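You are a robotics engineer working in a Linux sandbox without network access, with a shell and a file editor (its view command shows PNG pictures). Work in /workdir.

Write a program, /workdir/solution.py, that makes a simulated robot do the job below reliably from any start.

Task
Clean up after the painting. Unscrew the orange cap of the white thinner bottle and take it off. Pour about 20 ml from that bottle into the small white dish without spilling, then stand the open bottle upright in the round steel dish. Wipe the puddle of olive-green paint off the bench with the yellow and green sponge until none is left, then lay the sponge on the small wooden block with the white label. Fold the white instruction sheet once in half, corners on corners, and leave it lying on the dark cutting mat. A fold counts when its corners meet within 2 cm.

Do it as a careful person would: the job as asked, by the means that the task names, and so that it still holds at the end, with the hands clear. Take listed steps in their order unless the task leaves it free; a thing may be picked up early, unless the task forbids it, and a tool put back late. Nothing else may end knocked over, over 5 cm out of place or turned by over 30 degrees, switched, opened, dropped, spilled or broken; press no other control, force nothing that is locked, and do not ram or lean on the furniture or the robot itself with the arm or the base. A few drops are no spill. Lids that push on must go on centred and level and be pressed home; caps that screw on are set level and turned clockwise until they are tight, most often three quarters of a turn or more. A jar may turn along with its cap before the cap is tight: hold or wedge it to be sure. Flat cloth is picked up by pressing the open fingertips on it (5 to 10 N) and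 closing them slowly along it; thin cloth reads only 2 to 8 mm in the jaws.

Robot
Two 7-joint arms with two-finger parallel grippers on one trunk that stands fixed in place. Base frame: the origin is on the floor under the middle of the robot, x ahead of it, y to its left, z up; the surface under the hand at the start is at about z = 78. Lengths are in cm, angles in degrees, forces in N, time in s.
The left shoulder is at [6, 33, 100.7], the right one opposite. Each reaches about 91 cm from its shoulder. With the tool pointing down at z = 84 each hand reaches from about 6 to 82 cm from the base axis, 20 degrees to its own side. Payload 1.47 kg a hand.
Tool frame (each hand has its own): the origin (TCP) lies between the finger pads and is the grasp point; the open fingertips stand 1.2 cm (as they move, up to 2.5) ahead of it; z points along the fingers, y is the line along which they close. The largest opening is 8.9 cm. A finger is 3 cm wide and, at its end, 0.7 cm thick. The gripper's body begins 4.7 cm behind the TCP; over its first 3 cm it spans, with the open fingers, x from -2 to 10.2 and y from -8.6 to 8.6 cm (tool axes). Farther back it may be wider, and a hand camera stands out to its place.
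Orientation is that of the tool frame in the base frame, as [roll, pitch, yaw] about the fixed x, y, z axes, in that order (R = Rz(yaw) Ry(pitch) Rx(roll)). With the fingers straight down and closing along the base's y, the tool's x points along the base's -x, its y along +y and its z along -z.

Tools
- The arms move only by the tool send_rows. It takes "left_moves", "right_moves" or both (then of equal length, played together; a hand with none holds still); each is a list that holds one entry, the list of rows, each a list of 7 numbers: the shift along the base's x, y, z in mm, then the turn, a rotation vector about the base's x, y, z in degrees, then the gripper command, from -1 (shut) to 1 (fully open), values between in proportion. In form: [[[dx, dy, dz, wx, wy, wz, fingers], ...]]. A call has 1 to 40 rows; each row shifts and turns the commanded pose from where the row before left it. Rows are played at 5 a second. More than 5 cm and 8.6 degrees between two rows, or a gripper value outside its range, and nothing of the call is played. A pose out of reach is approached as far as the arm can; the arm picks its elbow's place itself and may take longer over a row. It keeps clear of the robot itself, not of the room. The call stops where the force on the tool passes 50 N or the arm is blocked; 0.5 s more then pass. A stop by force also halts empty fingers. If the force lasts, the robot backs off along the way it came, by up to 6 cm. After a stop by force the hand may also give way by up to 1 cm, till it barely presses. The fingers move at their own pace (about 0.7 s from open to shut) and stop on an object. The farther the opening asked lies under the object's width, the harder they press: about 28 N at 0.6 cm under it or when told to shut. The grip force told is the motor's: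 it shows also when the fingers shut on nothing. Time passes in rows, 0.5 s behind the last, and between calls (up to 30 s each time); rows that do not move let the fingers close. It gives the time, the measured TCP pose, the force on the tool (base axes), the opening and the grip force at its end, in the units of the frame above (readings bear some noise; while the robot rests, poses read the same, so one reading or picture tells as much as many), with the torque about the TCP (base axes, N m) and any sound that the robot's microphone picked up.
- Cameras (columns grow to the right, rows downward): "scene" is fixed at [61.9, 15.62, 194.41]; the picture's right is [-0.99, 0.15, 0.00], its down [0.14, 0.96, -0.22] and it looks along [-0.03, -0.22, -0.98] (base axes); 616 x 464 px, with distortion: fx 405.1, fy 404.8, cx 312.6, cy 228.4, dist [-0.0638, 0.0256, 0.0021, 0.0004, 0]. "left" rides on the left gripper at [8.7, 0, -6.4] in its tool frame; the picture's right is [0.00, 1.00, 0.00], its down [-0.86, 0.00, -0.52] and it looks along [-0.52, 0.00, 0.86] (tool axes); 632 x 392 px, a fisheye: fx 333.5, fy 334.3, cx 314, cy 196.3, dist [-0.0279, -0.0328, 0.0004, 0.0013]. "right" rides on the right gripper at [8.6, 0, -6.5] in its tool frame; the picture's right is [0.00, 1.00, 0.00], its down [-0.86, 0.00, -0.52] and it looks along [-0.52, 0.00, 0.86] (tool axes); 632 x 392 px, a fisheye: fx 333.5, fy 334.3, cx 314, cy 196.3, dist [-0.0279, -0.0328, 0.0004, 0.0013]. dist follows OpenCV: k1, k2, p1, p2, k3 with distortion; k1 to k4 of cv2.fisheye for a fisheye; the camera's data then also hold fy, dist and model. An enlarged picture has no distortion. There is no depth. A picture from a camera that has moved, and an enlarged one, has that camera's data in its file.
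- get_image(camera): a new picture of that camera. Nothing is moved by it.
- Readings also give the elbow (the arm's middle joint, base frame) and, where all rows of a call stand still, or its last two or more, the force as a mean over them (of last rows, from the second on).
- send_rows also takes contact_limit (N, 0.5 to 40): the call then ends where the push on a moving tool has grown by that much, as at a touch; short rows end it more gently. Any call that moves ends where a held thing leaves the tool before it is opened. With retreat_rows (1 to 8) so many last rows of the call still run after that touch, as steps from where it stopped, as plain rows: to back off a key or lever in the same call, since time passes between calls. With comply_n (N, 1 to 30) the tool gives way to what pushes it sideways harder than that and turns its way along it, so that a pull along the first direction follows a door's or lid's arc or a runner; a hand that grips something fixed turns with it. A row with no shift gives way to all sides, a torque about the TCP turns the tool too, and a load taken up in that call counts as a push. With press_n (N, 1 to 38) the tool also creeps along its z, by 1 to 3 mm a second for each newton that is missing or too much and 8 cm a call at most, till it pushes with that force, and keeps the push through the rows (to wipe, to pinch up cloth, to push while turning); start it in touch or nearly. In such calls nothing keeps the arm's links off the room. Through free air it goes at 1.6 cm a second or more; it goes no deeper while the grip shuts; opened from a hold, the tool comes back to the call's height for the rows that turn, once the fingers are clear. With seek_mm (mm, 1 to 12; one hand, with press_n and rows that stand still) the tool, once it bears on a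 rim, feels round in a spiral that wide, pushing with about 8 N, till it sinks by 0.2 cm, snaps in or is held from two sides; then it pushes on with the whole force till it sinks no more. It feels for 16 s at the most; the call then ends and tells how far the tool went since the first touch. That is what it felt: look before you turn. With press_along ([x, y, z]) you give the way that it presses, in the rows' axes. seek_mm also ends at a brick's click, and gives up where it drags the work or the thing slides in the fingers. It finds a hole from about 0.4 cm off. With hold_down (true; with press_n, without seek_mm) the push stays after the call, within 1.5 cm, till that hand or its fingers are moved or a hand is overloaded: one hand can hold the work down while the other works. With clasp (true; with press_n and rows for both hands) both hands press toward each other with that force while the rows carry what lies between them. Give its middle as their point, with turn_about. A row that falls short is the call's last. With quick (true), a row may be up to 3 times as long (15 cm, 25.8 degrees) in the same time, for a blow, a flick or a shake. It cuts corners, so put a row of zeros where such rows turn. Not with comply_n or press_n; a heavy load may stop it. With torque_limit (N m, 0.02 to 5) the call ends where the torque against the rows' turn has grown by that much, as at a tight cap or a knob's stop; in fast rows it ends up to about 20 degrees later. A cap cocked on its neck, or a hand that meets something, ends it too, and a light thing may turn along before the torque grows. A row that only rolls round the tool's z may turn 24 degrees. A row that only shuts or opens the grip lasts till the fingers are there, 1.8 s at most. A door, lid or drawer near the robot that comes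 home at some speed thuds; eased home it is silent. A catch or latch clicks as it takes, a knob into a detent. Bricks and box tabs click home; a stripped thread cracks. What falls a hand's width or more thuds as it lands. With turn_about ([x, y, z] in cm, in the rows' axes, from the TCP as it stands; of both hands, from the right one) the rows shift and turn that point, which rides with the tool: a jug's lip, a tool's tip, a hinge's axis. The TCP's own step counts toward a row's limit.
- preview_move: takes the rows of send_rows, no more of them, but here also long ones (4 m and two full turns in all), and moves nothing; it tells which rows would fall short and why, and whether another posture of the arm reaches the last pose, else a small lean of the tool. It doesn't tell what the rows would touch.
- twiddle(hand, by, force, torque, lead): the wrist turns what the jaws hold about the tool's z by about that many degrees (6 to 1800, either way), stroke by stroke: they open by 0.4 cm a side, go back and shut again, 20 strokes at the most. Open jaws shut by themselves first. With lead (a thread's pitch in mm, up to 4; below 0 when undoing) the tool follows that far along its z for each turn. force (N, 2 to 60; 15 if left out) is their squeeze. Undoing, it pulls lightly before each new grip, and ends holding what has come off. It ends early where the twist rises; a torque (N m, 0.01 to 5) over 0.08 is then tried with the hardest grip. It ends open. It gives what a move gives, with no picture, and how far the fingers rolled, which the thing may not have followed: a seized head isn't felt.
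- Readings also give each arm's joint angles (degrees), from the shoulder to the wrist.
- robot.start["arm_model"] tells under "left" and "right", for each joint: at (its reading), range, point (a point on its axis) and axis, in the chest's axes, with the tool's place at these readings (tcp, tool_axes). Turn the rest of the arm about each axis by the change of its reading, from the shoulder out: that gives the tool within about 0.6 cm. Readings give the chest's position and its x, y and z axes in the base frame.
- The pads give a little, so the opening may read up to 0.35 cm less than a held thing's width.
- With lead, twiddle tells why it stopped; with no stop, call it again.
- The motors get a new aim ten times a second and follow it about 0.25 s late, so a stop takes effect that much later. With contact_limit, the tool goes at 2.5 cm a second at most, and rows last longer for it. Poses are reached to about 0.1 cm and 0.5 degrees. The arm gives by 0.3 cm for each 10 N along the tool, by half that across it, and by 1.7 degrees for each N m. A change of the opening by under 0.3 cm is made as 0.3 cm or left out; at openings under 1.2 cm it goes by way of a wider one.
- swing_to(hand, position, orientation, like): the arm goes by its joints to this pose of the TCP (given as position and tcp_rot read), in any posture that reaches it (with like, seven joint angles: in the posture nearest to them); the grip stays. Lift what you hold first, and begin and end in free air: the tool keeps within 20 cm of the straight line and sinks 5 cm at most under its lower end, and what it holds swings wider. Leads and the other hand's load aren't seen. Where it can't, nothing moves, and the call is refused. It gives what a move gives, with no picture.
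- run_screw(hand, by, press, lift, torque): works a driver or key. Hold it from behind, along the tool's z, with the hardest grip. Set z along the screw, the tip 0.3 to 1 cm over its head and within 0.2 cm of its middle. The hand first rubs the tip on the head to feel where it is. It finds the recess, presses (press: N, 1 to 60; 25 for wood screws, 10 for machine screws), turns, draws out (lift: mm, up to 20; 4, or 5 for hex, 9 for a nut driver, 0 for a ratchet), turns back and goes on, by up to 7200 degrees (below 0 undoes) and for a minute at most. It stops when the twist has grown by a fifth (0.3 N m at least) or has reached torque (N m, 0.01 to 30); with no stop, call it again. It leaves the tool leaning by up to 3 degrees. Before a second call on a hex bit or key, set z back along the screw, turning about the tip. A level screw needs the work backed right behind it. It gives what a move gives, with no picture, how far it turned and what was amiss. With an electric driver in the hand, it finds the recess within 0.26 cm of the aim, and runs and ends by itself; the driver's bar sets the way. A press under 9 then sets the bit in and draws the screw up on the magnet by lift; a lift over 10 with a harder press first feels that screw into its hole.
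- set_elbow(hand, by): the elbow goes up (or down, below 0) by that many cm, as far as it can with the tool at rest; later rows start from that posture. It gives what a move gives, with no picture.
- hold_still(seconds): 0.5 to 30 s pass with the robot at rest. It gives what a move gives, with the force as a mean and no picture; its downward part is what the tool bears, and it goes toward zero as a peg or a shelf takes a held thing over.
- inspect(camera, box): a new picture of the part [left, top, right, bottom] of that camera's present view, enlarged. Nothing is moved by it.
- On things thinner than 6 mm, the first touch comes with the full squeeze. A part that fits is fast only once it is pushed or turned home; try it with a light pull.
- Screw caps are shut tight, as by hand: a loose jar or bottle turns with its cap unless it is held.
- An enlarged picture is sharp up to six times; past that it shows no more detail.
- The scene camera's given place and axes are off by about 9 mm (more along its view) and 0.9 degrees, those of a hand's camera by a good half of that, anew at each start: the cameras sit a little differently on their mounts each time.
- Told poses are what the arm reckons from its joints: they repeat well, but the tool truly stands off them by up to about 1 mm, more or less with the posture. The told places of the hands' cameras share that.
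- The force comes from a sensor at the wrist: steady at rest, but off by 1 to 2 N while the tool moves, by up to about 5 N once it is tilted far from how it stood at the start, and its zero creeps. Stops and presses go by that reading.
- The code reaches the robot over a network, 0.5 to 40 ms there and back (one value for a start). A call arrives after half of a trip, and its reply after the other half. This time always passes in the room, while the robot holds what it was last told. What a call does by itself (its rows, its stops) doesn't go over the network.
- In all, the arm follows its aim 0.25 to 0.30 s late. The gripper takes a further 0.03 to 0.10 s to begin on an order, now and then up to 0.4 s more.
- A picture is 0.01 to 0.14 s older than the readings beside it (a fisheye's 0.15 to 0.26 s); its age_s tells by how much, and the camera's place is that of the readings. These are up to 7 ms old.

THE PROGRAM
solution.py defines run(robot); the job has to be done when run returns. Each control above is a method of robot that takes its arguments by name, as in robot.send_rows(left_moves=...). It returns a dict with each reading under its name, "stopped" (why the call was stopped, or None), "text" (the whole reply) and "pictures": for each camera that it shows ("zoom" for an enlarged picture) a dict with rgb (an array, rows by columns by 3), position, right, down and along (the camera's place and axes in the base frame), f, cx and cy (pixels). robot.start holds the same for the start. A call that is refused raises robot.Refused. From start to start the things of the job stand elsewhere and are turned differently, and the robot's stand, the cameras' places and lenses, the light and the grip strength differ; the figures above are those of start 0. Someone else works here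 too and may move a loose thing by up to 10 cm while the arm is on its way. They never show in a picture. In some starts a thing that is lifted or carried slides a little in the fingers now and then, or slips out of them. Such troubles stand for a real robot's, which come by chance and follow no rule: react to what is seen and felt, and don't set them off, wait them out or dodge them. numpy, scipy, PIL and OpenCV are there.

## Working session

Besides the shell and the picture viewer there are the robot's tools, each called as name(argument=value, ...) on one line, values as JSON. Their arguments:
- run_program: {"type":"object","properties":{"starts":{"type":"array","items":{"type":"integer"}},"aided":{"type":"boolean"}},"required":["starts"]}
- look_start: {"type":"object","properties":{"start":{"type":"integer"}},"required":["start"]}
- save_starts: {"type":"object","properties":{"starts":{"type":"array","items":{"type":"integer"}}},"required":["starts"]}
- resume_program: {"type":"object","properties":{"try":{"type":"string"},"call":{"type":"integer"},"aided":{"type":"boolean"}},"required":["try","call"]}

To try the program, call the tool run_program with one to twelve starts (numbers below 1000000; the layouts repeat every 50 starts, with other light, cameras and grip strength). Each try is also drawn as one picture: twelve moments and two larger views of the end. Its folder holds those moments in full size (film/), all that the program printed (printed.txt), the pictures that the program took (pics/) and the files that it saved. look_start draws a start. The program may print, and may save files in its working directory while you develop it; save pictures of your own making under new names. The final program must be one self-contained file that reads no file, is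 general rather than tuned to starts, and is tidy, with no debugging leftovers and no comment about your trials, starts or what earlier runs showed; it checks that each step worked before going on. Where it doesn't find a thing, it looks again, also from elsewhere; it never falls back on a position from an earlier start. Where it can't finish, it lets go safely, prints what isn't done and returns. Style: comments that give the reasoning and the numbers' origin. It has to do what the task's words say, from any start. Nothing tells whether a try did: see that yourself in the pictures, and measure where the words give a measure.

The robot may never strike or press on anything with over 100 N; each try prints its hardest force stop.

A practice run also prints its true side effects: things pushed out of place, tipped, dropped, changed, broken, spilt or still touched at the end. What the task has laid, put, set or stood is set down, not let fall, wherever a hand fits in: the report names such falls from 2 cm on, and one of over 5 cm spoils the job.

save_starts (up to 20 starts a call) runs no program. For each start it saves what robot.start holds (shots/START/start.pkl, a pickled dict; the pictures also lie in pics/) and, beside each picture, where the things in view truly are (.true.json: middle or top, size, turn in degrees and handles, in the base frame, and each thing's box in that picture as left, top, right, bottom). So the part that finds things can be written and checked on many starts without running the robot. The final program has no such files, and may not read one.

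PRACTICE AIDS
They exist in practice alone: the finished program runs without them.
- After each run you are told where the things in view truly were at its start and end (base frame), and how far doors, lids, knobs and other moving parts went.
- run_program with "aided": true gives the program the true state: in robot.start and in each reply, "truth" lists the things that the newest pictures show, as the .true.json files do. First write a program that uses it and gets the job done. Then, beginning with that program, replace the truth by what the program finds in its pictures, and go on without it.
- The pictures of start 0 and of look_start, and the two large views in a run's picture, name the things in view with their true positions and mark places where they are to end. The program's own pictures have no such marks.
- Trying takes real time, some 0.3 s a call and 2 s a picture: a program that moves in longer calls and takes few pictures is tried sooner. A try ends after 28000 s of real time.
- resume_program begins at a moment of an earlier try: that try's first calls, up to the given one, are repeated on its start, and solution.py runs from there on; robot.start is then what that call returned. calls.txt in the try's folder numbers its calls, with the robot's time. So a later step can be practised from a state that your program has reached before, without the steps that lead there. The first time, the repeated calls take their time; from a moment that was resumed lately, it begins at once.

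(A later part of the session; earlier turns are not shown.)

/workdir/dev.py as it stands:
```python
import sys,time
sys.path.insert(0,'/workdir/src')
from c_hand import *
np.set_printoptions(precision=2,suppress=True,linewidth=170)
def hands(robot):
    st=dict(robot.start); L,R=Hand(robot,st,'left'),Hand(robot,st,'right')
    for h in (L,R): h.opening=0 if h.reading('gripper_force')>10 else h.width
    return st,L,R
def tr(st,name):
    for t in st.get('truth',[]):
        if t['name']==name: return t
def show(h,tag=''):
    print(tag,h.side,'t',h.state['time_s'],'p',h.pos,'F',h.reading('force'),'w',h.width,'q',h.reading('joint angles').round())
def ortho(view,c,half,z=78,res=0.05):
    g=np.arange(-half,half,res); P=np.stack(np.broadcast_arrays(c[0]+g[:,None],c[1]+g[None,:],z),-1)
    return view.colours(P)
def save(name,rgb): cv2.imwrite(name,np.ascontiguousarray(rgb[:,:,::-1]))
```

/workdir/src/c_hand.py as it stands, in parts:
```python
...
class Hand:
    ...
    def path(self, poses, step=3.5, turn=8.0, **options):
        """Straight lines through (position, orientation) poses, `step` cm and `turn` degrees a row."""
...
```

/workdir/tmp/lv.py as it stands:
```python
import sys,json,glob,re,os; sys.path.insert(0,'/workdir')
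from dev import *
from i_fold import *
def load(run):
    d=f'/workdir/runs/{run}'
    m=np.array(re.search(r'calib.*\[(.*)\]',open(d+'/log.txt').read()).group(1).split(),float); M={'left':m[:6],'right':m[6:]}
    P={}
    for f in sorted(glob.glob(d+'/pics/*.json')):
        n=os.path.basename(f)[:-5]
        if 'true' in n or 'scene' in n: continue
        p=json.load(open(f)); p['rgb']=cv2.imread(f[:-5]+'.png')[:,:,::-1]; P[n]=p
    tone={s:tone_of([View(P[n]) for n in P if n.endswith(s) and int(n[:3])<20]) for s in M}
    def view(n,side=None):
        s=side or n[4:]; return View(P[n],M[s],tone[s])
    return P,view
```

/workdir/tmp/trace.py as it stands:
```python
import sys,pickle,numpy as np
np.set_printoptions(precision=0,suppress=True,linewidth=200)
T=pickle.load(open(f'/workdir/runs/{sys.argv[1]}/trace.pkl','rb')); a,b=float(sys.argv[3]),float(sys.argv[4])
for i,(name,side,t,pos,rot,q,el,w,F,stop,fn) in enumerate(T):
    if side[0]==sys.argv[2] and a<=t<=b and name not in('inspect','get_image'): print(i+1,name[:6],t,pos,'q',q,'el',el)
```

```bash
cd /workdir && grep -A12 "DONE wiping" runs/040_start2020/log.txt | cut -c1-220; python - <<'E'
import sys; sys.path.insert(0,'/workdir/tmp')
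from lv import *
P,view=load('040_start2020'); ns=[n for n in P if n.endswith('right')]; print(ns[-14:])
E
grep -n "get_image" runs/040_start2020/calls.txt | awk '$2>360 && $2<400'; python tmp/trace.py 040_start2020 r 362 400
```

```text
DONE wiping up the paint 364.6
  INJECT moved block [ 32.91 -44.05  18.83]
  NOT found block [(array([ 22.14, -37.81,  90.  ]), 0.0)] (array([ 32.91, -44.05,  18.83]), 7)
  NOT found block [(array([ 14.33, -33.63, 108.91]), np.float64(0.0324883759021759))] (array([ 32.91, -44.05,  18.83]), 17)
  NOT found block [(array([ 21.1 , -36.64,  89.03]), np.float64(0.30025678873062134))] (array([ 32.91, -44.05,  18.83]), 7)
  NOT found block [(array([ 12.88, -49.84,  -0.1 ]), np.float64(0.32120126485824585))] (array([ 32.91, -44.05,  18.83]), 17)
FAIL laying the sponge on the block Trouble('the block is no longer where it was') "/workdir/src/h_job.py", line 580, in lay_sponge     seen = self.spot(right, BLOCK)   
  STOP right 28 (right hand): the force on the tool changed by as much as was asked; the commanded pose now 
DONE clearing the hands 408.2
  INJECT moved sheet [71.77 11.53  4.9 ]
  found sheet [68.7   7.76  3.67] [0.37]
  found sheet [65.78  7.54  3.77] [0.53, 0.31, 0.22]
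  found sheet [65.74  7.59  3.92] [0.66, 0.38, 0.34, 0.31]
['162_right', '167_right', '171_right', '175_right', '223_right', '227_right', '229_right', '260_right', '274_right', '283_right', '285_right', '287_right', '289_right', '291_right']
192:192 371.8 s get_image
195:195 376.1 s get_image
197:197 380.9 s get_image
190 send_r 367.4 [ 38. -11.  88.] q [ 23.  -8.  11. 141.   2.  47.   3.] el [  6. -32. 130.]
191 send_r 371.4 [ 24. -47.  96.] q [ -7. -57. -24. 157. -20.  77. -35.] el [-16. -33. 121.]
193 send_r 374.1 [ 24. -47. 108.] q [ -3. -53. -19. 136. -15.  95. -35.] el [-14. -33. 122.]
194 send_r 375.6 [ 24. -47. 108.] q [  6. -56. -23. 136. -19.  97. -58.] el [-15. -37. 121.]
196 send_r 380.4 [ 24. -47. 108.] q [-40. -49.   1. 137.   1.  92.  54.] el [ -8. -21. 124.]
199 send_r 386.0 [ 55. -44. 108.] q [-32.   5.  21.  93.  -2.  82.  81.] el [ 13. -35. 130.]
200 send_r 394.6 [ 55. -44.  92.] q [-31.   9.  19. 114.  -4.  57.  83.] el [ 15. -36. 129.]
```

```bash
cd /workdir && wc -l src/*.py && cat src/head.txt && cat src/a_geom.py src/b_view.py
```

```text
   86 src/a_geom.py
   83 src/b_view.py
  188 src/c_hand.py
   94 src/d_calib.py
  184 src/e_find.py
  134 src/f_room.py
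   85 src/g_liquid.py
  594 src/h_job.py
  332 src/i_fold.py
   37 src/j_run.py
 1817 total
"""Cleans up after the painting: opens the thinner bottle, pours 20 ml, stands the bottle in the
steel dish, wipes up the paint, lays the sponge on the block and folds the instruction sheet.

Lengths are in cm and angles in degrees, in the robot's base frame. All places come from the two
hand cameras. Each thing is looked at again just before a hand goes to it, since it may have been moved.
"""

import time
from contextlib import suppress
from functools import cached_property
from itertools import product

import cv2
import numpy as np
from scipy import ndimage
from scipy.optimize import least_squares, minimize
from scipy.spatial.transform import Rotation

X, Y, Z = np.eye(3)


class Trouble(Exception):
    """A step can't be finished; the text says why."""


class Slipped(Trouble):
    """A carried thing has left the fingers."""


# ------------------------------------------------------------------ geometry

def heading(degrees):
    """The level unit vector with that azimuth."""
    return np.array([np.cos(np.radians(degrees)), np.sin(np.radians(degrees)), 0.0])


def azimuth(vector):
    return float(np.degrees(np.arctan2(vector[1], vector[0])))


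def wrap(degrees, period=360):
    return (degrees + period / 2) % period - period / 2


def at(point, z):
    """The point's x and y at height z."""
    return np.array([point[0], point[1], z], float)


def apart(a, b):
    """The level distance of two points."""
    return float(np.hypot(a[0] - b[0], a[1] - b[1]))


def ramp(value, low, high):
    """0 at `low`, 1 at `high`, and level beyond them."""
    return np.clip((value - low) / (high - low), 0, 1)


def matrix(turn):
    """The matrix of a rotation vector in degrees."""
    return Rotation.from_rotvec(np.radians(turn)).as_matrix()


def turn_of(rot):
    return np.degrees(Rotation.from_matrix(rot).as_rotvec())


def pointing(camera, lean=0.0, toward=None):
    """The tool pointing down with its camera on the side of azimuth `camera`, then leant so
    that the fingers point `lean` degrees off the vertical toward an azimuth (the camera's)."""
    tilt = np.cross(heading(camera if toward is None else toward), Z) * lean
    return matrix(tilt) @ matrix(Z * camera) @ np.diag([1.0, -1.0, -1.0])


def tilt_and_camera(rot):
    """Undoes `pointing`: the lean as a rotation vector, and the camera's azimuth."""
    axis = np.cross(-Z, rot[:, 2])
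    size = np.linalg.norm(axis)
    tilt = axis / max(size, 1e-9) * np.degrees(np.arctan2(size, -rot[2, 2]))
    return tilt, azimuth(matrix(-tilt) @ rot[:, 0])


def tip_ahead(width):
    """How far the fingertips stand ahead of the TCP: they swing forward as they close."""
    return float(np.interp(width, [0, 5, 7, 7.7, 8.36, 8.9], [2.6, 2.35, 1.95, 1.75, 1.52, 1.3]))


def vantage(target, distance, rot):
    """The pose from which a hand's camera sees the target at that distance, 23 degrees off the
    fingers' line: a little above the picture's middle, where the fingers don't hide it."""
    sight = rot @ np.array([-np.sin(np.radians(23)), 0, np.cos(np.radians(23))])
    return target - sight * distance - rot @ np.array([8.7, 0, -6.4]), rot
from a_geom import *


# ------------------------------------------------------------------- cameras

# The bench's wood as log(red/green), log(blue/green) and log(green), for a camera with no cast.
WOOD = np.array([0.33, -0.41, 4.5])


class View:
    """A picture with its camera. `mount` corrects the camera's told place: a shift (cm) and a
    turn (degrees), both in the camera's own axes. `tone` is how that camera shows the bench."""

    def __init__(self, picture, mount=np.zeros(6), tone=WOOD):
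        self.picture, self.tone = picture, tone
        self.rgb = np.ascontiguousarray(picture["rgb"], np.uint8)
        told = np.array([picture["right"], picture["down"], picture["along"]], float).T
        self.position = np.array(picture["position"], float) + told @ mount[:3]
        self.axes = told @ matrix(mount[3:])
        self.f = picture["f"]
        self.scale = np.array([picture["f"], picture.get("fy", picture["f"])])
        self.middle = np.array([picture["cx"], picture["cy"]])
        self.fisheye = picture["dist"] if picture.get("model") == "fisheye" else None

    def bend(self, angle):
        k = self.fisheye
        return angle * (1 + k[0] * angle ** 2 + k[1] * angle ** 4 + k[2] * angle ** 6 + k[3] * angle ** 8)

    def project(self, points):
        """Pixels of base-frame points; far outside the picture where the lens doesn't see them."""
        local = (np.asarray(points, float) - self.position) @ self.axes
        off = np.hypot(local[..., 0], local[..., 1]) + 1e-9
        angle = np.arctan2(off, local[..., 2])
        seen = angle < 1.1
        angle = np.minimum(angle, 1.1)
        radius = np.where(seen, np.tan(angle) if self.fisheye is None else self.bend(angle), 9.0)
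        return local[..., :2] * (radius / off)[..., None] * self.scale + self.middle

    def rays(self, pixels):
        flat = (np.asarray(pixels, float) - self.middle) / self.scale
        radius = np.hypot(flat[..., 0], flat[..., 1]) + 1e-9
        if self.fisheye is None:
            angle = np.arctan(radius)
        else:
            table = np.linspace(0, 1.25, 500)
            angle = np.interp(radius, self.bend(table), table)
        local = np.concatenate([flat * (np.sin(angle) / radius)[..., None], np.cos(angle)[..., None]], -1)
        return local @ self.axes.T

    def on_level(self, pixels, z):
        """Where the pixels' rays meet the level z."""
        rays = self.rays(pixels)
        return self.position + rays * ((z - self.position[2]) / rays[..., 2])[..., None]

    def sample(self, image, points):
        """The image's values at a two-dimensional array of base-frame points."""
        pixels = self.project(points).astype(np.float32)
        return cv2.remap(image, pixels[..., 0], pixels[..., 1], cv2.INTER_LINEAR)

    def colours(self, points):  #DEV
        return self.sample(self.rgb, points)  #DEV

    @cached_property
    def usable(self):
        """1 where the picture shows the room, 0 in the lens's black corners and on the fingers."""
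        dark = (cv2.blur(self.rgb, (5, 5)).max(-1) < 45).astype(np.uint8)
        if self.fisheye is None:
            return np.ones(dark.shape, np.float32)
        _, labels = cv2.connectedComponents(cv2.morphologyEx(dark, cv2.MORPH_OPEN, np.ones((7, 7))))
        rim = np.unique(np.r_[labels[-1], labels[:, 0], labels[:, -1]])
        return 1 - cv2.dilate(np.isin(labels, rim[rim > 0]).astype(np.float32), np.ones((7, 7)))

    @cached_property
    def logs(self):
        red, green, blue = np.moveaxis(np.log(cv2.GaussianBlur(self.rgb.astype(np.float32), (0, 0), 0.8) + 4), -1, 0)
        return np.dstack([red - green, blue - green, green])

    @cached_property
    def tints(self):
        """Redness, warmth and light, free of the camera's cast and gain. Shade and glare move a
        colour along the line from wood to grey; redness is measured across that line."""
        red, blue, light = np.moveaxis((self.logs - self.tone + WOOD).astype(np.float32), -1, 0)
        return red + 0.55 * blue, red - blue, light - WOOD[2].astype(np.float32)
```

```bash
cd /workdir && cat src/c_hand.py src/d_calib.py
```

```text
import sys  #DEV
from a_geom import *
from b_view import *


# --------------------------------------------------------------------- hands

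OPEN = 8.9
AT_REST = [-15, -30, -12, 126, -6, 84, -25]  # a parked arm's joints, with the elbow over the line to the wrist
CLEAR = 98.0  # at this height the fingers pass 4 cm over the bottle, the tallest thing on the bench


class Hand:
    """One arm with its gripper and camera. Both hands share `state`, the newest readings."""

    def __init__(self, robot, state, side):
        self.robot, self.state, self.side = robot, state, side
        self.sign = 1 if side == "left" else -1
        self.shoulder = np.array([6.0, 33.0 * self.sign, 100.7])
        self.opening = OPEN
        self.carrying = False
        self.held_width = 0.0
        self.mount, self.tone = np.zeros(6), WOOD
        self.first_sight = View(state["pictures"][side]), self.pos, self.rot

    def call(self, name, **arguments):
        reply = getattr(self.robot, name)(**arguments)
        self.state.update(reply)
        self.state.setdefault('trace', []).append((name, self.side, self.state['time_s'], self.pos, self.rot, self.reading('joint angles'), self.reading('elbow'), (self.width, float(self.reading('gripper_force'))), self.reading('force'), reply.get('stopped'), sys._getframe(1).f_code.co_name))  #DEV
        if self.carrying and ("left the" in (reply.get("stopped") or "") or not self.presses(self.held_width, 0.9)):
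            self.carrying = False
            print('  SLIP', self.side, reply["stopped"], self.pos, self.state["time_s"], self.width, self.reading("gripper_force"))  #DEV
            raise Slipped(f"it slipped out of the {self.side} hand")
        return reply

    def reading(self, name):
        return np.array(self.state[f"{self.side}_{name}"], float)

    @property
    def pos(self):
        return self.reading("position")

    @property
    def rot(self):
        return Rotation.from_euler("xyz", self.reading("tcp_rot"), degrees=True).as_matrix()

    @property
    def width(self):
        return float(self.reading("gripper_width"))

    def outward(self, point):
        """The azimuth from the shoulder to the point."""
        return azimuth(np.asarray(point) - self.shoulder)

    def reaches(self, point, limit=67.0):
        """Pointing down, the tool gets 71 cm from the shoulder; the rest is margin."""
        return apart(point, self.shoulder) <= limit

    def moves(self, rows):
        """Rows of six numbers as send_rows takes them, with the jaws' command added."""
        jaw = float(np.clip(2 * self.opening / OPEN - 1, -1, 1))
        return {f"{self.side}_moves": [[[*map(float, row), jaw] for row in rows]]}

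    def send(self, rows, **options):
        """Plays rows of six numbers; returns why they were stopped, or None."""
        for first in range(0, len(rows), 40):
            stopped = self.call("send_rows", **self.moves(rows[first:first + 40]), **options)["stopped"]
            if stopped:
                print('  STOP', self.side, stopped[15:110])  #DEV
                return stopped
        return None

    def path(self, poses, step=3.5, turn=8.0, **options):
        """Straight lines through (position, orientation) poses, `step` cm and `turn` degrees a row."""
        pos, rot, rows = self.pos, self.rot, []
        for next_pos, next_rot in poses:
            shift, swing = next_pos - pos, turn_of(next_rot @ rot.T)
            count = int(max(np.linalg.norm(shift) / step, np.linalg.norm(swing) / turn)) + 1
            rows += [[*(10 * shift / count), *(swing / count)]] * count
            pos, rot = next_pos, next_rot
        return self.send(rows, **options)

    def move(self, pos, rot=None, **options):
        return self.path([(pos, self.rot if rot is None else rot)], **options)

    def shift(self, by, **options):
        return self.move(self.pos + by, **options)

    def travel(self, pos, rot, step=3.5, turn=8.0):
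        """A straight move that turns the way round that the last joint allows: its stop lies
        where the camera faces the arm's own shoulder, so the camera never passes that side."""
        start = self.pos
        (tilt0, camera0), (tilt1, camera1) = tilt_and_camera(self.rot), tilt_and_camera(rot)
        by_joint = self.outward(start) + self.sign * self.reading("joint angles")[6]
        camera0 = by_joint + wrap(camera0 - by_joint)
        camera1 = self.outward(pos) + wrap(camera1 - self.outward(pos))
        count = int(max(np.linalg.norm(pos - start) / step,
                        np.hypot(camera1 - camera0, np.linalg.norm(tilt1 - tilt0)) / turn) * 1.03) + 1
        poses = [(start + (pos - start) * part,
                  matrix(tilt0 + (tilt1 - tilt0) * part) @ pointing(camera0 + (camera1 - camera0) * part))
                 for part in np.linspace(0, 1, count + 1)[1:]]
        self.path(poses, step=step, turn=turn)
        self.arrive(pos, rot)

    def arrive(self, pos, rot):
        """Checks that a pose in free air was reached, and makes up a shortfall once."""
        for last in (False, True):
            if np.linalg.norm(self.pos - pos) < 0.5 and np.linalg.norm(turn_of(rot @ self.rot.T)) < 2:
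                return
            print('  SHORT', self.side, self.pos - pos, turn_of(rot @ self.rot.T), self.reading("joint angles"))  #DEV
            if last:
                raise Trouble(f"the {self.side} hand can't get to {np.round(pos)}")
            self.move(pos, rot, step=2.0)

    def rise(self, z, **options):
        if self.pos[2] < z - 0.5:
            self.move(at(self.pos, z), **options)

    def grip(self, opening, rows=1, **options):
        """Drives the jaws to that opening and returns the one they came to."""
        self.opening = opening
        self.send([np.zeros(6)] * rows, **options)
        return self.width

    def presses(self, width, slack):
        """Whether the jaws press on something of about that width. The force drops for a moment
        when a thing only slides in them, so a low reading counts only if it stays low."""
        for _ in range(2):
            if abs(self.width - width) < slack and self.reading("gripper_force") < 1.5:
                print('  DIP', self.side, self.width, self.reading("gripper_force"), self.state["time_s"])  #DEV
                self.state.update(self.robot.hold_still(seconds=0.5))
        return abs(self.width - width) < slack and self.reading("gripper_force") >= 1.5

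    def hold(self, opening, width):
        """Closes on a thing of that width; true if the jaws then have it."""
        self.held_width = self.grip(opening)
        self.carrying = self.presses(width, 0.5)
        print('  hold', self.side, self.width, self.reading("gripper_force"))  #DEV
        return self.carrying

    def release(self, opening):
        self.carrying = False
        self.grip(opening)

    def touch(self, depth, limit=3.0):
        """Sinks by up to `depth`; true if it met something."""
        return "force" in (self.shift(-Z * depth, step=0.4, contact_limit=limit) or "")

    def picture(self, name, **arguments):
        # A picture is up to 0.26 s old: without a pause it shows the arm still settling.
        time.sleep(0.4)
        pictures = self.call(name, camera=self.side, **arguments)["pictures"]
        return View(pictures.get("zoom") or pictures[self.side], self.mount, self.tone)

    def look(self):
        return self.picture("get_image")

    def zoom(self, point, radius):
        """An enlarged picture of what lies within `radius` cm of a point."""
        first, first_pos, first_rot = self.first_sight
        point = first_pos + first_rot @ self.rot.T @ (point - self.pos)
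        height, width = first.rgb.shape[:2]
        half = min(np.arctan(radius / np.linalg.norm(point - first.position)) * first.f, height / 2)
        u, v = np.clip(first.project(point), half, [width - half, height - half])
        return self.picture("inspect", box=[int(u - half), int(v - half), int(u + half), int(v + half)])

    def park(self):
        """Out to its own side, clear of the other arm's work and high above the bench. With every
        move the posture drifts, toward a low elbow or a joint's stop, so it is also set back here."""
        self.rise(CLEAR)
        home = np.array([34.0, 50.0 * self.sign, 108.0])
        if self.reading("joint angles")[5] > 0:
            self.travel(home, pointing(0))
        else:  # the wrist has gone over to its other side, from where no straight move gets there
            print('  UNFLIP', self.side, self.reading("joint angles"))  #DEV
            self.rise(home[2])
        if np.abs(self.reading("joint angles") - AT_REST).max() > 20:
            q0 = self.reading("joint angles")  #DEV
            with suppress(self.robot.Refused):
                self.call("swing_to", hand=self.side, position=home.tolist(), orientation=[180, 0, 0], like=AT_REST)
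            print('  swing', self.side, q0.round(), self.reading("joint angles").round())  #DEV


def shift_both(left, right, by):
    """Both hands go the same way together, half a cm a row."""
    count = min(int(np.linalg.norm(by) / 0.5) + 1, 40)
    rows = [np.r_[10 * by / count, 0, 0, 0]] * count
    left.call("send_rows", **left.moves(rows), **right.moves(rows))
from a_geom import *
from b_view import *

BENCH = 78.0


class Plan:
    """A picture redrawn as a map of the level z, `cell` cm a pixel; rows go along x, columns along y."""

    def __init__(self, view, middle, half, z, cell):
        half = np.broadcast_to(half, 2)
        self.origin, self.cell, self.z = np.asarray(middle[:2]) - half, cell, z
        rows, columns = np.mgrid[:int(2 * half[0] / cell), :int(2 * half[1] / cell)]
        self.points = self.place(rows, columns)
        self.pixels = view.project(self.points).astype(np.float32)
        self.rgb = self.draw(view.rgb)
        self.seen = self.draw(view.usable) > 0.99

    def draw(self, image):
        return cv2.remap(image, self.pixels[..., 0], self.pixels[..., 1], cv2.INTER_LINEAR)

    def place(self, row, column):
        return np.stack(np.broadcast_arrays(self.origin[0] + row * self.cell,
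                                            self.origin[1] + column * self.cell, self.z), -1)


def texture(plan):
    """The fine pattern of a map, free of shading."""
    grey = np.log(plan.rgb.astype(np.float32).sum(-1) + 30)
    return np.clip(cv2.GaussianBlur(grey, (0, 0), 1.0) - cv2.GaussianBlur(grey, (0, 0), 5), -0.08, 0.08)


def peak(score):
    """The row and column of an array's maximum, to a fraction of a pixel; None on its border."""
    row, column = np.unravel_index(np.argmax(score), score.shape)
    if not (0 < row < score.shape[0] - 1 and 0 < column < score.shape[1] - 1):
        return None
    lines = score[row - 1:row + 2, column], score[row, column - 1:column + 2]
    return np.array([row, column]) + [(a - c) / (2 * (a - 2 * b + c) - 1e-9) for a, b, c in lines]


def shared_marks(first, second, patch=14, search=22):
    """Pairs of places at which two maps show the same mark on the bench."""
    (a, pattern_a, bare_a), (b, pattern_b, bare_b) = first, second
    both = cv2.erode((bare_a & bare_b).astype(np.uint8), np.ones((2 * patch + 1,) * 2), borderValue=0)
    reach = patch + search
    both[:reach], both[-reach:], both[:, :reach], both[:, -reach:] = 0, 0, 0, 0
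    corners = cv2.goodFeaturesToTrack(pattern_a, 120, 0.001, 12, mask=both, blockSize=15)
    for column, row in [] if corners is None else corners[:, 0].astype(int):
        score = cv2.matchTemplate(pattern_b[row - reach:row + reach + 1, column - reach:column + reach + 1],
                                  pattern_a[row - patch:row + patch + 1, column - patch:column + patch + 1],
                                  cv2.TM_CCOEFF_NORMED)
        best = peak(score)
        if best is None or score.max() < 0.6:
            continue
        # Wood grain matches itself all along its run: only a peak that stands alone is a mark.
        rows, columns = np.indices(score.shape)
        if score[np.hypot(rows - best[0], columns - best[1]) > 5].max() < score.max() - 0.06:
            yield a.place(row, column), b.place(row + best[0] - search, column + best[1] - search)


def calibrate(shots):
    """Finds how the two hand cameras truly sit on their mounts. `shots` are (side, view) with the
    hands turned different ways; with the right mounts, all put a mark at the same place."""
    maps = []
    for _, view in shots:
        plan = Plan(view, (50, 0), (32, 64), BENCH, 0.125)
        red, green, blue = np.moveaxis(cv2.blur(plan.rgb, (9, 9)).astype(float), -1, 0)
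        near = np.linalg.norm(plan.points - view.position, axis=-1) < 62
        maps.append((plan, texture(plan), plan.seen & near & (red + green > 2.5 * blue)))
    groups = []
    for i in range(len(shots)):
        for j in range(i):
            pairs = np.array(list(shared_marks(maps[i], maps[j])))
            if len(pairs):
                groups.append([(shots[k][0], shots[k][1], shots[k][1].project(pairs[:, n]))
                               for n, k in enumerate((i, j))])

    def misses(mounts):
        mount = {"left": mounts[:6], "right": mounts[6:]}
        places = [[View(view.picture, mount[side]).on_level(pixels, BENCH) for side, view, pixels in group]
                  for group in groups]
        return np.concatenate([(a - b)[:, :2] for a, b in places])

    mounts = np.zeros(12)
    if not groups:
        raise Trouble("the cameras see no marks on the bench")
    # The mounts are off by about half a cm and half a degree: a weak pull toward zero.
    for scale in (0.6, 0.25, 0.08):
        mounts = least_squares(lambda m: np.r_[misses(m).ravel(), 0.1 * m], mounts,
                               loss="cauchy", f_scale=scale).x
    miss = np.linalg.norm(misses(mounts), axis=1)  #DEV
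    print('  calib', len(miss), (miss < 0.2).sum(), np.median(miss).round(3), mounts)  #DEV
    return {"left": mounts[:6], "right": mounts[6:]}
```

```bash
cd /workdir && cat src/e_find.py src/f_room.py src/g_liquid.py
```

```text
from d_calib import *


# -------------------------------------------------------------- finding things

# Each test gives 0 to 1 for every pixel. Redness reads about 0.3 on the cap, 0.11 on the bench,
# 0.05 on the block, 0 on white and steel, -0.25 on paint and -0.65 on the sponge's green side;
# warmth about 0.73 on wood, 0.2 on steel and 0.1 on white; light 0 on wood and 0.85 on paper.

def orange(redness, warmth, light):
    return ramp(redness, 0.14, 0.25)


def grey(redness, warmth, light):
    return ramp(warmth, 0.58, 0.32) * ramp(redness, -0.2, -0.1)


def white(redness, warmth, light):
    return grey(redness, warmth, light) * ramp(light, -0.6, -0.15)


def white_or_orange(*tints):
    return np.maximum(white(*tints), orange(*tints))


def paper(redness, warmth, light):
    return ramp(warmth, 0.45, 0.2) * ramp(light, 0.2, 0.65)


def green(redness, warmth, light):
    return ramp(redness, -0.28, -0.48)


def olive(redness, warmth, light):
    return ramp(redness, 0.0, -0.16) * ramp(warmth, 0.15, 0.35)


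def tan(redness, warmth, light):
    return ramp(redness, 0.12, 0.04) * ramp(redness, -0.15, -0.05) * ramp(warmth, 0.3, 0.45)


def wood(redness, warmth, light):
    return ramp(np.abs(redness - 0.1), 0.12, 0.08) * ramp(warmth, 0.25, 0.4) * ramp(light, -1.2, -0.9)


def circle(radius, z):
    return np.array([at(radius * heading(angle), z) for angle in range(0, 360, 10)])


def oblong(length, width, z, corner=0.01):
    """A rectangle with rounded corners, its length along x."""
    ring = circle(corner, z)
    return ring + np.sign(circle(1, 0) + [1e-6, 1e-6, 0]) * [length / 2 - corner, width / 2 - corner, 0]


class Shape:
    """A convex thing as its level outlines, the top one first, and the test for its colour.
    A pose is (x, y, turn); `period` is the turn that leaves it the same, 0 if it is round.
    `least` is the outline contrast from which a match counts as the thing."""

    def __init__(self, name, colour, least, outlines, period=0):
        self.name, self.colour, self.least, self.outlines, self.period = name, colour, least, outlines, period
        self.top = outlines[0][0, 2]
        self.radius = np.hypot(*outlines[0][:, :2].T).max()

    def raised(self, by):
        outlines = [outline + by * Z for outline in self.outlines]
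        return type(self)(self.name, self.colour, self.least, outlines, self.period)

    def placed(self, pose, points=None):
        points = np.concatenate(self.outlines) if points is None else points
        return points @ matrix(Z * pose[2]).T + at(pose, 0)

    def silhouette(self, pose, view, count=64):
        """Points along its outline as the camera sees it, on the level of its top, and their normals."""
        rays = self.placed(pose) - view.position
        flat = view.position + rays * ((self.top - view.position[2]) / rays[:, 2])[:, None]
        hull = flat[cv2.convexHull(flat[:, :2].astype(np.float32), returnPoints=False)[:, 0]]
        hull = np.roll(hull, -np.argmax(hull @ heading(pose[2] + 33)), 0)
        hull = np.vstack([hull, hull[:1]])
        run = np.r_[0, np.cumsum(np.linalg.norm(np.diff(hull, axis=0), axis=1))]
        ring = np.stack([np.interp(np.linspace(0, run[-1], count + 1), run, column) for column in hull.T], -1)
        normals = np.cross(np.diff(ring, axis=0), Z)
        return (ring[1:] + ring[:-1]) / 2, normals / np.linalg.norm(normals, axis=1)[:, None]

    def contrast(self, pose, view, image):
        """How much more it has its colour just inside the outline than just outside, and the
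        share of the outline that is in sight."""
        edge, normals = self.silhouette(pose, view)
        gaps = np.array([0.06, 0.15, 0.3, 0.5])[:, None, None]
        inside, outside = (view.sample(image, edge + side * gaps * normals) for side in (-1, 1))
        seen = inside[..., 1] * outside[..., 1]
        return (seen * (inside[..., 0] - outside[..., 0])).sum() / (seen.sum() + 1), seen.mean()

    def images(self, views):
        return [np.dstack([self.colour(*view.tints), view.usable]).astype(np.float32) for view in views]

    def guesses(self, views, images, middle, half, count):
        """The best matches of its top face on the map that the views make together."""
        cell = 0.25
        rows, columns = np.mgrid[:int(2 * half[0] / cell), :int(2 * half[1] / cell)]
        points = np.dstack([middle[0] - half[0] + rows * cell, middle[1] - half[1] + columns * cell,
                            np.full(rows.shape, self.top)])
        total = np.zeros(rows.shape + (2,), np.float32)
        for view, image in zip(views, images):
            weight = (30 / np.linalg.norm(points - view.position, axis=-1)) ** 2
            total += view.sample(image * image[..., 1:], points) * weight[..., None]
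        level = np.where(total[..., 1] > 0.05, total[..., 0] / (total[..., 1] + 1e-6), 0.3).astype(np.float32)
        size = int((self.radius + 1.5) / cell)
        turns = np.arange(0, max(self.period, 1), 10 if self.radius < 10 else 3)
        scores = []
        for turn in turns:
            face = np.zeros((2 * size + 1,) * 2, np.uint8)
            corners = self.placed((0, 0, turn), self.outlines[0])[:, 1::-1] / cell + size
            cv2.fillPoly(face, [np.round(corners * 16).astype(np.int32)], 1, shift=4)
            border = cv2.dilate(face, cv2.getStructuringElement(cv2.MORPH_ELLIPSE, (9, 9))) - face
            scores.append(cv2.filter2D(level, -1, face / face.sum() - border / border.sum()))
        best, turn = np.max(scores, 0), turns[np.argmax(scores, 0)]
        peaks = np.argwhere((best == ndimage.maximum_filter(best, 13)) & (best > max(0.15, 0.5 * best.max())))
        peaks = sorted(map(tuple, peaks), key=lambda index: -best[index])[:count]
        return [np.r_[points[index][:2], turn[index]] for index in peaks]

    def fit(self, views, images, pose):
        """The pose near a guess that fits the views best, and its contrast. Near views count more."""
        weights = [self.contrast(pose, view, image)[1] for view, image in zip(views, images)]
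        used = [(view, image, weight / np.sum((at(pose, self.top) - view.position) ** 2))
                for view, image, weight in zip(views, images, weights) if weight > 0.55]
        used = sorted(used, key=lambda entry: -entry[2])[:5]
        if not used:
            return pose, 0.0
        steps = np.diag([0.3, 0.3, 20 / self.radius])[:3 if self.period else 2]

        def cost(change):
            return -np.average([self.contrast(pose + change @ steps, view, image)[0] for view, image, _ in used],
                               weights=[weight for *_, weight in used])

        result = minimize(cost, np.zeros(len(steps)), method="Nelder-Mead", options={
            "initial_simplex": np.vstack([np.zeros(len(steps)), np.eye(len(steps))]), "xatol": 0.04, "fatol": 1})
        return pose + result.x @ steps, -result.fun

    def matches(self, views, middle, half, count=4):
        """Its likely poses within `half` of a middle, with their contrasts, the best first."""
        images = self.images(views)
        half = np.broadcast_to(half, 2) + self.radius
        found = [self.fit(views, images, pose) for pose in self.guesses(views, images, middle, half, count)]
        return sorted(found, key=lambda match: -match[1])


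class Lying(Shape):
    """The bottle on its side. Its outline fits nearly as well the wrong way round, so the orange
    of its cap, 5.7 cm from its middle, has to be there too."""

    def fit(self, views, images, pose):
        oranges = [orange(*view.tints).astype(np.float32) for view in views]

        def capped(guess):
            cap = self.placed(guess, circle(0.5, self.top) + 5.7 * X)[None]
            return max(view.sample(image, cap).mean() for view, image in zip(views, oranges))

        guesses = [at(pose + shift * heading(pose[2]), pose[2] + turn)
                   for turn in (0, 180) for shift in np.arange(-3, 3.1, 0.5)]
        pose, contrast = super().fit(views, images, max(guesses, key=capped))
        return pose, contrast * (capped(pose) > 0.4)


# Sizes and heights are in cm, as measured on the things. The least contrasts are about two thirds
# of what the thing gives from 40 cm away; bright steel gives little, as it mirrors the bench.
CAP = Shape("cap", orange, 0.45, [circle(1.27, 89.9), circle(1.3, 88.5)])
LOOSE_CAP = Shape("loose cap", orange, 0.35, [circle(1.27, 79.45), circle(1.3, BENCH)])
PROFILE = np.array([[-5.5, 2.2, 0], [2.9, 2.2, 0], [6.4, 1.3, 0], [6.4, -1.3, 0], [2.9, -2.2, 0], [-5.5, -2.2, 0]])
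FALLEN = Lying("fallen bottle", white_or_orange, 0.35,
               [PROFILE @ matrix(X * roll) + 80.2 * Z for roll in range(0, 180, 30)], 360)
DISH = Shape("white dish", white, 0.33, [circle(3.38, 80.25), circle(2.4, BENCH)])
STEEL = Shape("steel dish", grey, 0.2, [circle(5.45, 82.15)])
SPONGE = Shape("sponge", green, 0.33, [oblong(9.3, 6.3, 81.2, 0.8), oblong(9.3, 6.3, 80.6, 0.8)], 180)
LABEL = Shape("block's label", white, 0.35, [oblong(7.0, 2.8, 79.75)], 180)
BLOCK = Shape("block", tan, 0.0, [oblong(14.0, 10.0, 79.75)], 180)  # found by its label
SHEET = Shape("sheet", paper, 0.33, [oblong(29.7, 21.0, 78.2)], 180)


def tone_of(views):
    """How a camera shows the bench: the median of its wood-coloured pixels."""
    logs = np.concatenate([view.logs[view.usable > 0][::7] for view in views])
    return np.median(logs[(logs[:, 0] > 0.15) & (logs[:, 1] < -0.2)], axis=0)
from e_find import *
from c_hand import *


# ---------------------------------------------------------- what stands where

ALL_BENCH = (48, 0), (28, 56)  # the middle and the half sides of what the hands reach

# What each thing takes up: half length, half width, corner radius and top.
BOTTLE, LOAD = "the open bottle", "what a hand had to put down"
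ROOM_TAKEN = {BOTTLE: (0, 0, 2.2, 91.0), LOAD: (0, 0, 5, 90.0), CAP: (0, 0, 2.2, 89.9), LOOSE_CAP: (0, 0, 1.3, 79.5),
              FALLEN: (6, 2.2, 0, 82.4), DISH: (0, 0, 3.4, 80.3), STEEL: (0, 0, 5.5, 82.2),
              SPONGE: (4.2, 2.7, 0.5, 81.2), BLOCK: (7, 5, 0, 79.8), SHEET: (14.85, 10.5, 0, 78.4)}


def hand_points(pos, rot, width):
    """Points on the gripper's outside: fingers, knuckles, body and camera."""
    side, tip = width / 2, tip_ahead(width)
    half = [(x, y, z) for x in (-1.5, 1.5) for y, z in
            ((side, tip), (side + 0.8, tip), (side + 1.5, -2.0), (3.9 + 0.38 * width, -3.5), (6.3 + 0.26 * width, -5.0))]
    half += [(x, y, -7.0) for x in (-3.8, 0, 3.8) for y in (0, 3.0, 6.0)]
    half += [(x, 2.0, z) for x in (7.0, 10.2) for z in (-4.7, -8.0)]
    return pos + np.vstack([half, np.multiply(half, [1, -1, 1])]) @ rot.T


def arm_points(shoulder, pos, rot):
    """Points along the wrist and the lower forearm, which reach about 7 cm round them. The wrist
    is 24.7 cm behind the TCP, and the forearm joins it 7.6 cm off the tool's axis."""
    wrist = pos - 24.7 * rot[:, 2]
    elbow = (shoulder + wrist) / 2 + 15 * Z
    side = np.cross(rot[:, 2], np.cross(elbow - wrist, rot[:, 2]))
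    joint = wrist + 7.6 * side / np.linalg.norm(side)
    return np.array([wrist + 9 * rot[:, 2], wrist, joint, joint + 0.2 * (elbow - joint), joint + 0.4 * (elbow - joint)])


class Room:
    """Where the things are, as last seen, and where the bench is bare."""

    def __init__(self):
        self.poses, self.lookalikes, self.taken = {}, {}, dict(ROOM_TAKEN)
        self.bench = self.bare = self.puddle = None

    def map_bench(self, views):
        plans = [Plan(view, (48, 0), (32, 62), BENCH, 0.5) for view in views]
        votes = sum(plan.seen * plan.draw(wood(*view.tints)) for plan, view in zip(plans, views))
        self.bench = plans[0].points
        bare = votes > 0.5 * sum(plan.seen for plan in plans) + 0.01
        self.bare = ndimage.binary_closing(bare, np.ones((3, 3)))  # closes the joints between planks

    def find_puddle(self, views):
        plans = [Plan(view, (48, 0), (32, 62), BENCH, 0.5) for view in views]
        paint = sum(plan.seen * plan.draw(olive(*view.tints)) for plan, view in zip(plans, views))
        paint = ndimage.binary_opening(paint > 0.5 * sum(plan.seen for plan in plans) + 0.01, np.ones((3, 3)))
        labels, count = ndimage.label(paint)
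        self.puddle = self.bench[labels == 1 + np.argmax(np.bincount(labels[paint] - 1))] if count else None

    def level(self, pose):
        """The height of what a thing at that place lies on."""
        return BLOCK.top if BLOCK in self.poses and self.gaps(BLOCK, at(pose, 0)) < 0 else BENCH

    def matches(self, shape, views, area):
        """As Shape.matches, but what gets carried about is also looked for on the block."""
        if shape not in (CAP, LOOSE_CAP, FALLEN, SPONGE):
            return shape.matches(views, *area)
        found = [(pose, score) for level in (BENCH, BLOCK.top)
                 for pose, score in shape.raised(level - BENCH).matches(views, *area) if self.level(pose) == level]
        return sorted(found, key=lambda match: -match[1])

    def learn(self, shape, views, area=ALL_BENCH):
        """Searches the views for a thing; true if it is there."""
        sought = LABEL if shape is BLOCK else shape
        matches = [(pose, score) for pose, score in self.matches(sought, views, area)
                   if all(apart(pose, other) > 4 for other in self.lookalikes.get(shape, []))]
        if not matches or matches[0][1] < sought.least:
            print('  NOT found', shape.name, matches[:1], area)  #DEV
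            return False
        pose = matches[0][0]
        # Whatever else resembles it at the first sight of it is not to be taken for it later on.
        self.lookalikes.setdefault(shape, [other for other, score in matches
                                           if score > 0.75 * sought.least and apart(other, pose) > 7])
        if shape is BLOCK:
            # The label lies across one end, 5 cm from the middle; the block's tan tells which end.
            ends = [at(pose + 5 * heading(pose[2] + side), pose[2] + side) for side in (-90, 90)]
            images = BLOCK.images(views)
            pose = max(ends, key=lambda end: sum(BLOCK.contrast(end, view, image)[0]
                                                 for view, image in zip(views, images)))
        self.poses[shape] = pose
        print('  found', shape.name, pose, [round(float(s), 2) for _, s in matches if s > 0.2])  #DEV
        return True

    def refind(self, shape, views):
        """Looks for a thing where it was, then as far round as someone may have moved it."""
        if shape not in self.poses:
            return self.learn(shape, views)
        return any(self.learn(shape, views, (self.poses[shape], half)) for half in
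                   ((7, 17) if shape is BLOCK else (1.5, 12)))

    def gaps(self, shape, points):
        """The level distance of points from a thing's outline; below 0 over it."""
        *half, radius, _ = self.taken[shape]
        pose = self.poses[shape]
        out = np.abs((points - at(pose, 0)) @ matrix(Z * pose[2]))[..., :2] - half
        return np.linalg.norm(np.maximum(out, 0), axis=-1) + np.minimum(out.max(-1), 0) - radius

    def clearance(self, points, without=()):
        """How near a set of points, or each of an array of sets, comes to any thing but those named."""
        nearest = np.inf
        for shape in self.poses:
            if shape not in without:
                gaps, over = self.gaps(shape, points), points[..., 2] - self.taken[shape][3]
                nearest = np.minimum(nearest, np.where(over > 0, np.hypot(np.maximum(gaps, 0), over), gaps).min(-1))
        return nearest

    def highest(self, points, margin, without=()):
        """The highest top within `margin` of the points, seen from above."""
        return max([BENCH] + [self.taken[shape][3] for shape in self.poses
                              if shape not in without and self.gaps(shape, points).min() < margin])

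    def free_spot(self, radius, cost, without=()):
        """The cheapest spot with that much bare bench round it, or else nearly that much."""
        free = self.bare.copy()
        for shape in self.poses:
            gaps = self.gaps(shape, self.bench)
            free = free | (gaps < 1.5) if shape in without else free
        for shape in self.poses:
            if shape not in without:
                free &= self.gaps(shape, self.bench) > 0
        # The floor looks like the bench, so keep behind the line that the things stand on.
        free &= self.bench[..., 0] > min(pose[0] for pose in self.poses.values()) - 2
        room = ndimage.distance_transform_edt(free) * 0.5
        costs = cost(self.bench) + 10 * np.maximum(radius - room, 0) + np.where(room > radius - 1.5, 0, np.inf)
        if not np.isfinite(costs.min()):
            raise Trouble("there is no free place on the bench")
        return self.bench[np.unravel_index(np.argmin(costs), costs.shape)]
from f_room import *


# ------------------------------------------------- the bottle's mouth and the dish

MOUTH = 0.97  # inner radius of the neck


def find_mouth(view, pos, rot):
    """Fits the open mouth, dark inside its white ring. `pos` is where it is expected, and the x
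    of `rot` the bottle's axis; it may have slid and tipped in the plane of x and z, as between
    jaws. Returns its middle and axes, or None if it isn't there."""
    light = cv2.GaussianBlur(view.logs[..., 2], (0, 0), 1.0)
    ring = circle(1, 0)[:, [2, 0, 1]]

    def placed(change):
        return pos + rot @ change[:3], rot @ matrix(Y * change[3])

    def contrast(middles, axes, gaps=(0.02, 0.045)):
        def brightness(radius):
            return view.sample(light, np.atleast_2d(middles)[:, None] + radius * ring @ axes.T)
        return np.mean([np.clip(brightness(MOUTH + gap) - brightness(MOUTH - 2 * gap), -0.2, 0.7).mean(1)
                        for gap in gaps], 0)

    def refine(start):
        fit = minimize(lambda change: -contrast(*placed(change))[0], start, method="Nelder-Mead", options={
            "initial_simplex": np.vstack([start, start + np.diag([0.1, 0.05, 0.05, 2])]), "xatol": 0.01, "fatol": 1})
        print('  mouth', fit.x, round(-fit.fun, 2))  #DEV
        return placed(fit.x) if -fit.fun > 0.2 else None

    shifts = np.mgrid[-1.6:1.61:0.16, -0.2:0.21:0.1, -1.2:1.21:0.06].reshape(3, -1).T
    tips = np.arange(-15, 16, 5)
    scores = np.array([contrast(pos + shifts @ rot.T, rot @ matrix(Y * tip), [0.05]) for tip in tips])
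    tip, shift = np.unravel_index(np.argmax(scores), scores.shape)
    return refine(np.r_[shifts[shift], tips[tip]])


# The dish's inside, measured on enlarged pictures: depth under the rim and radius, in cm.
WALL_DEPTH, WALL_RADIUS = [0.0, 1.66, 1.89], [3.24, 2.75, 2.1]


def volume_at(depth):
    """The ml in the dish when the surface lies that deep under the rim."""
    depths = np.linspace(min(depth, WALL_DEPTH[-1]), WALL_DEPTH[-1], 60)
    return float(np.mean(np.pi * np.interp(depths, WALL_DEPTH, WALL_RADIUS) ** 2) * (depths[-1] - depths[0]))


def find_rim(view, pose):
    """The middle of the dish's rim. Its size in the picture gives its distance, so that the
    thinner's depth is measured against the rim itself."""
    whiteness = view.tints[1]
    rays, radii = circle(1, 0), np.linspace(3.0, 3.75, 76)
    middle = at(pose, DISH.top)
    points = middle + rays[:, None] * radii[:, None]
    rise = np.diff(cv2.blur(view.sample(whiteness, points), (3, 1)), axis=1)
    inside = view.sample(view.usable, points).min(1) > 0.99
    sharp = inside & (rise.max(1) > 0.035)
    if sharp.sum() < 12:
        return None
    edge = (points[np.arange(len(rays)), rise.argmax(1)] + rays * 0.005)[sharp]
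    x, y, radius = least_squares(lambda c: np.hypot(edge[:, 0] - c[0], edge[:, 1] - c[1]) - c[2],
                                 [*middle[:2], DISH.radius], loss="cauchy", f_scale=0.02).x
    return view.position + (np.array([x, y, DISH.top]) - view.position) * DISH.radius / radius


DEPTHS = np.arange(0.12, 2.2, 0.01)  # past the floor's depth they run in across the floor


def wall_tint(view, rim, away):
    """Green over red down the dish's wall, for a fan of directions that the bottle doesn't hide."""
    radii = np.interp(DEPTHS, [*WALL_DEPTH, 2.2], [*WALL_RADIUS, 1.2])
    rays = np.array([heading(away + turn) for turn in range(-110, 111, 4)])
    points = rim + rays[:, None] * radii[:, None] - Z * np.minimum(DEPTHS, WALL_DEPTH[-1])[:, None]
    return np.ma.array(view.sample(-view.logs[..., 0], points), mask=view.sample(view.usable, points) < 0.99)


def poured(tint, empty):
    """The ml in the dish. The thinner is nearly clear, but tints what lies under it by 0.02 to
    0.15 against the empty dish; its edge is where a quarter of the strongest tint sets in."""
    change = np.ma.median(tint - empty, axis=0).filled(0)
    change = ndimage.median_filter(change - np.median(change[DEPTHS < 0.35]), 7)
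    if change.max() < 0.018:
        return 0.0
    dry = np.flatnonzero(change[:np.argmax(change)] < max(change.max() / 4, 0.009))
    return volume_at(DEPTHS[dry[-1]]) if len(dry) else 0.0
```

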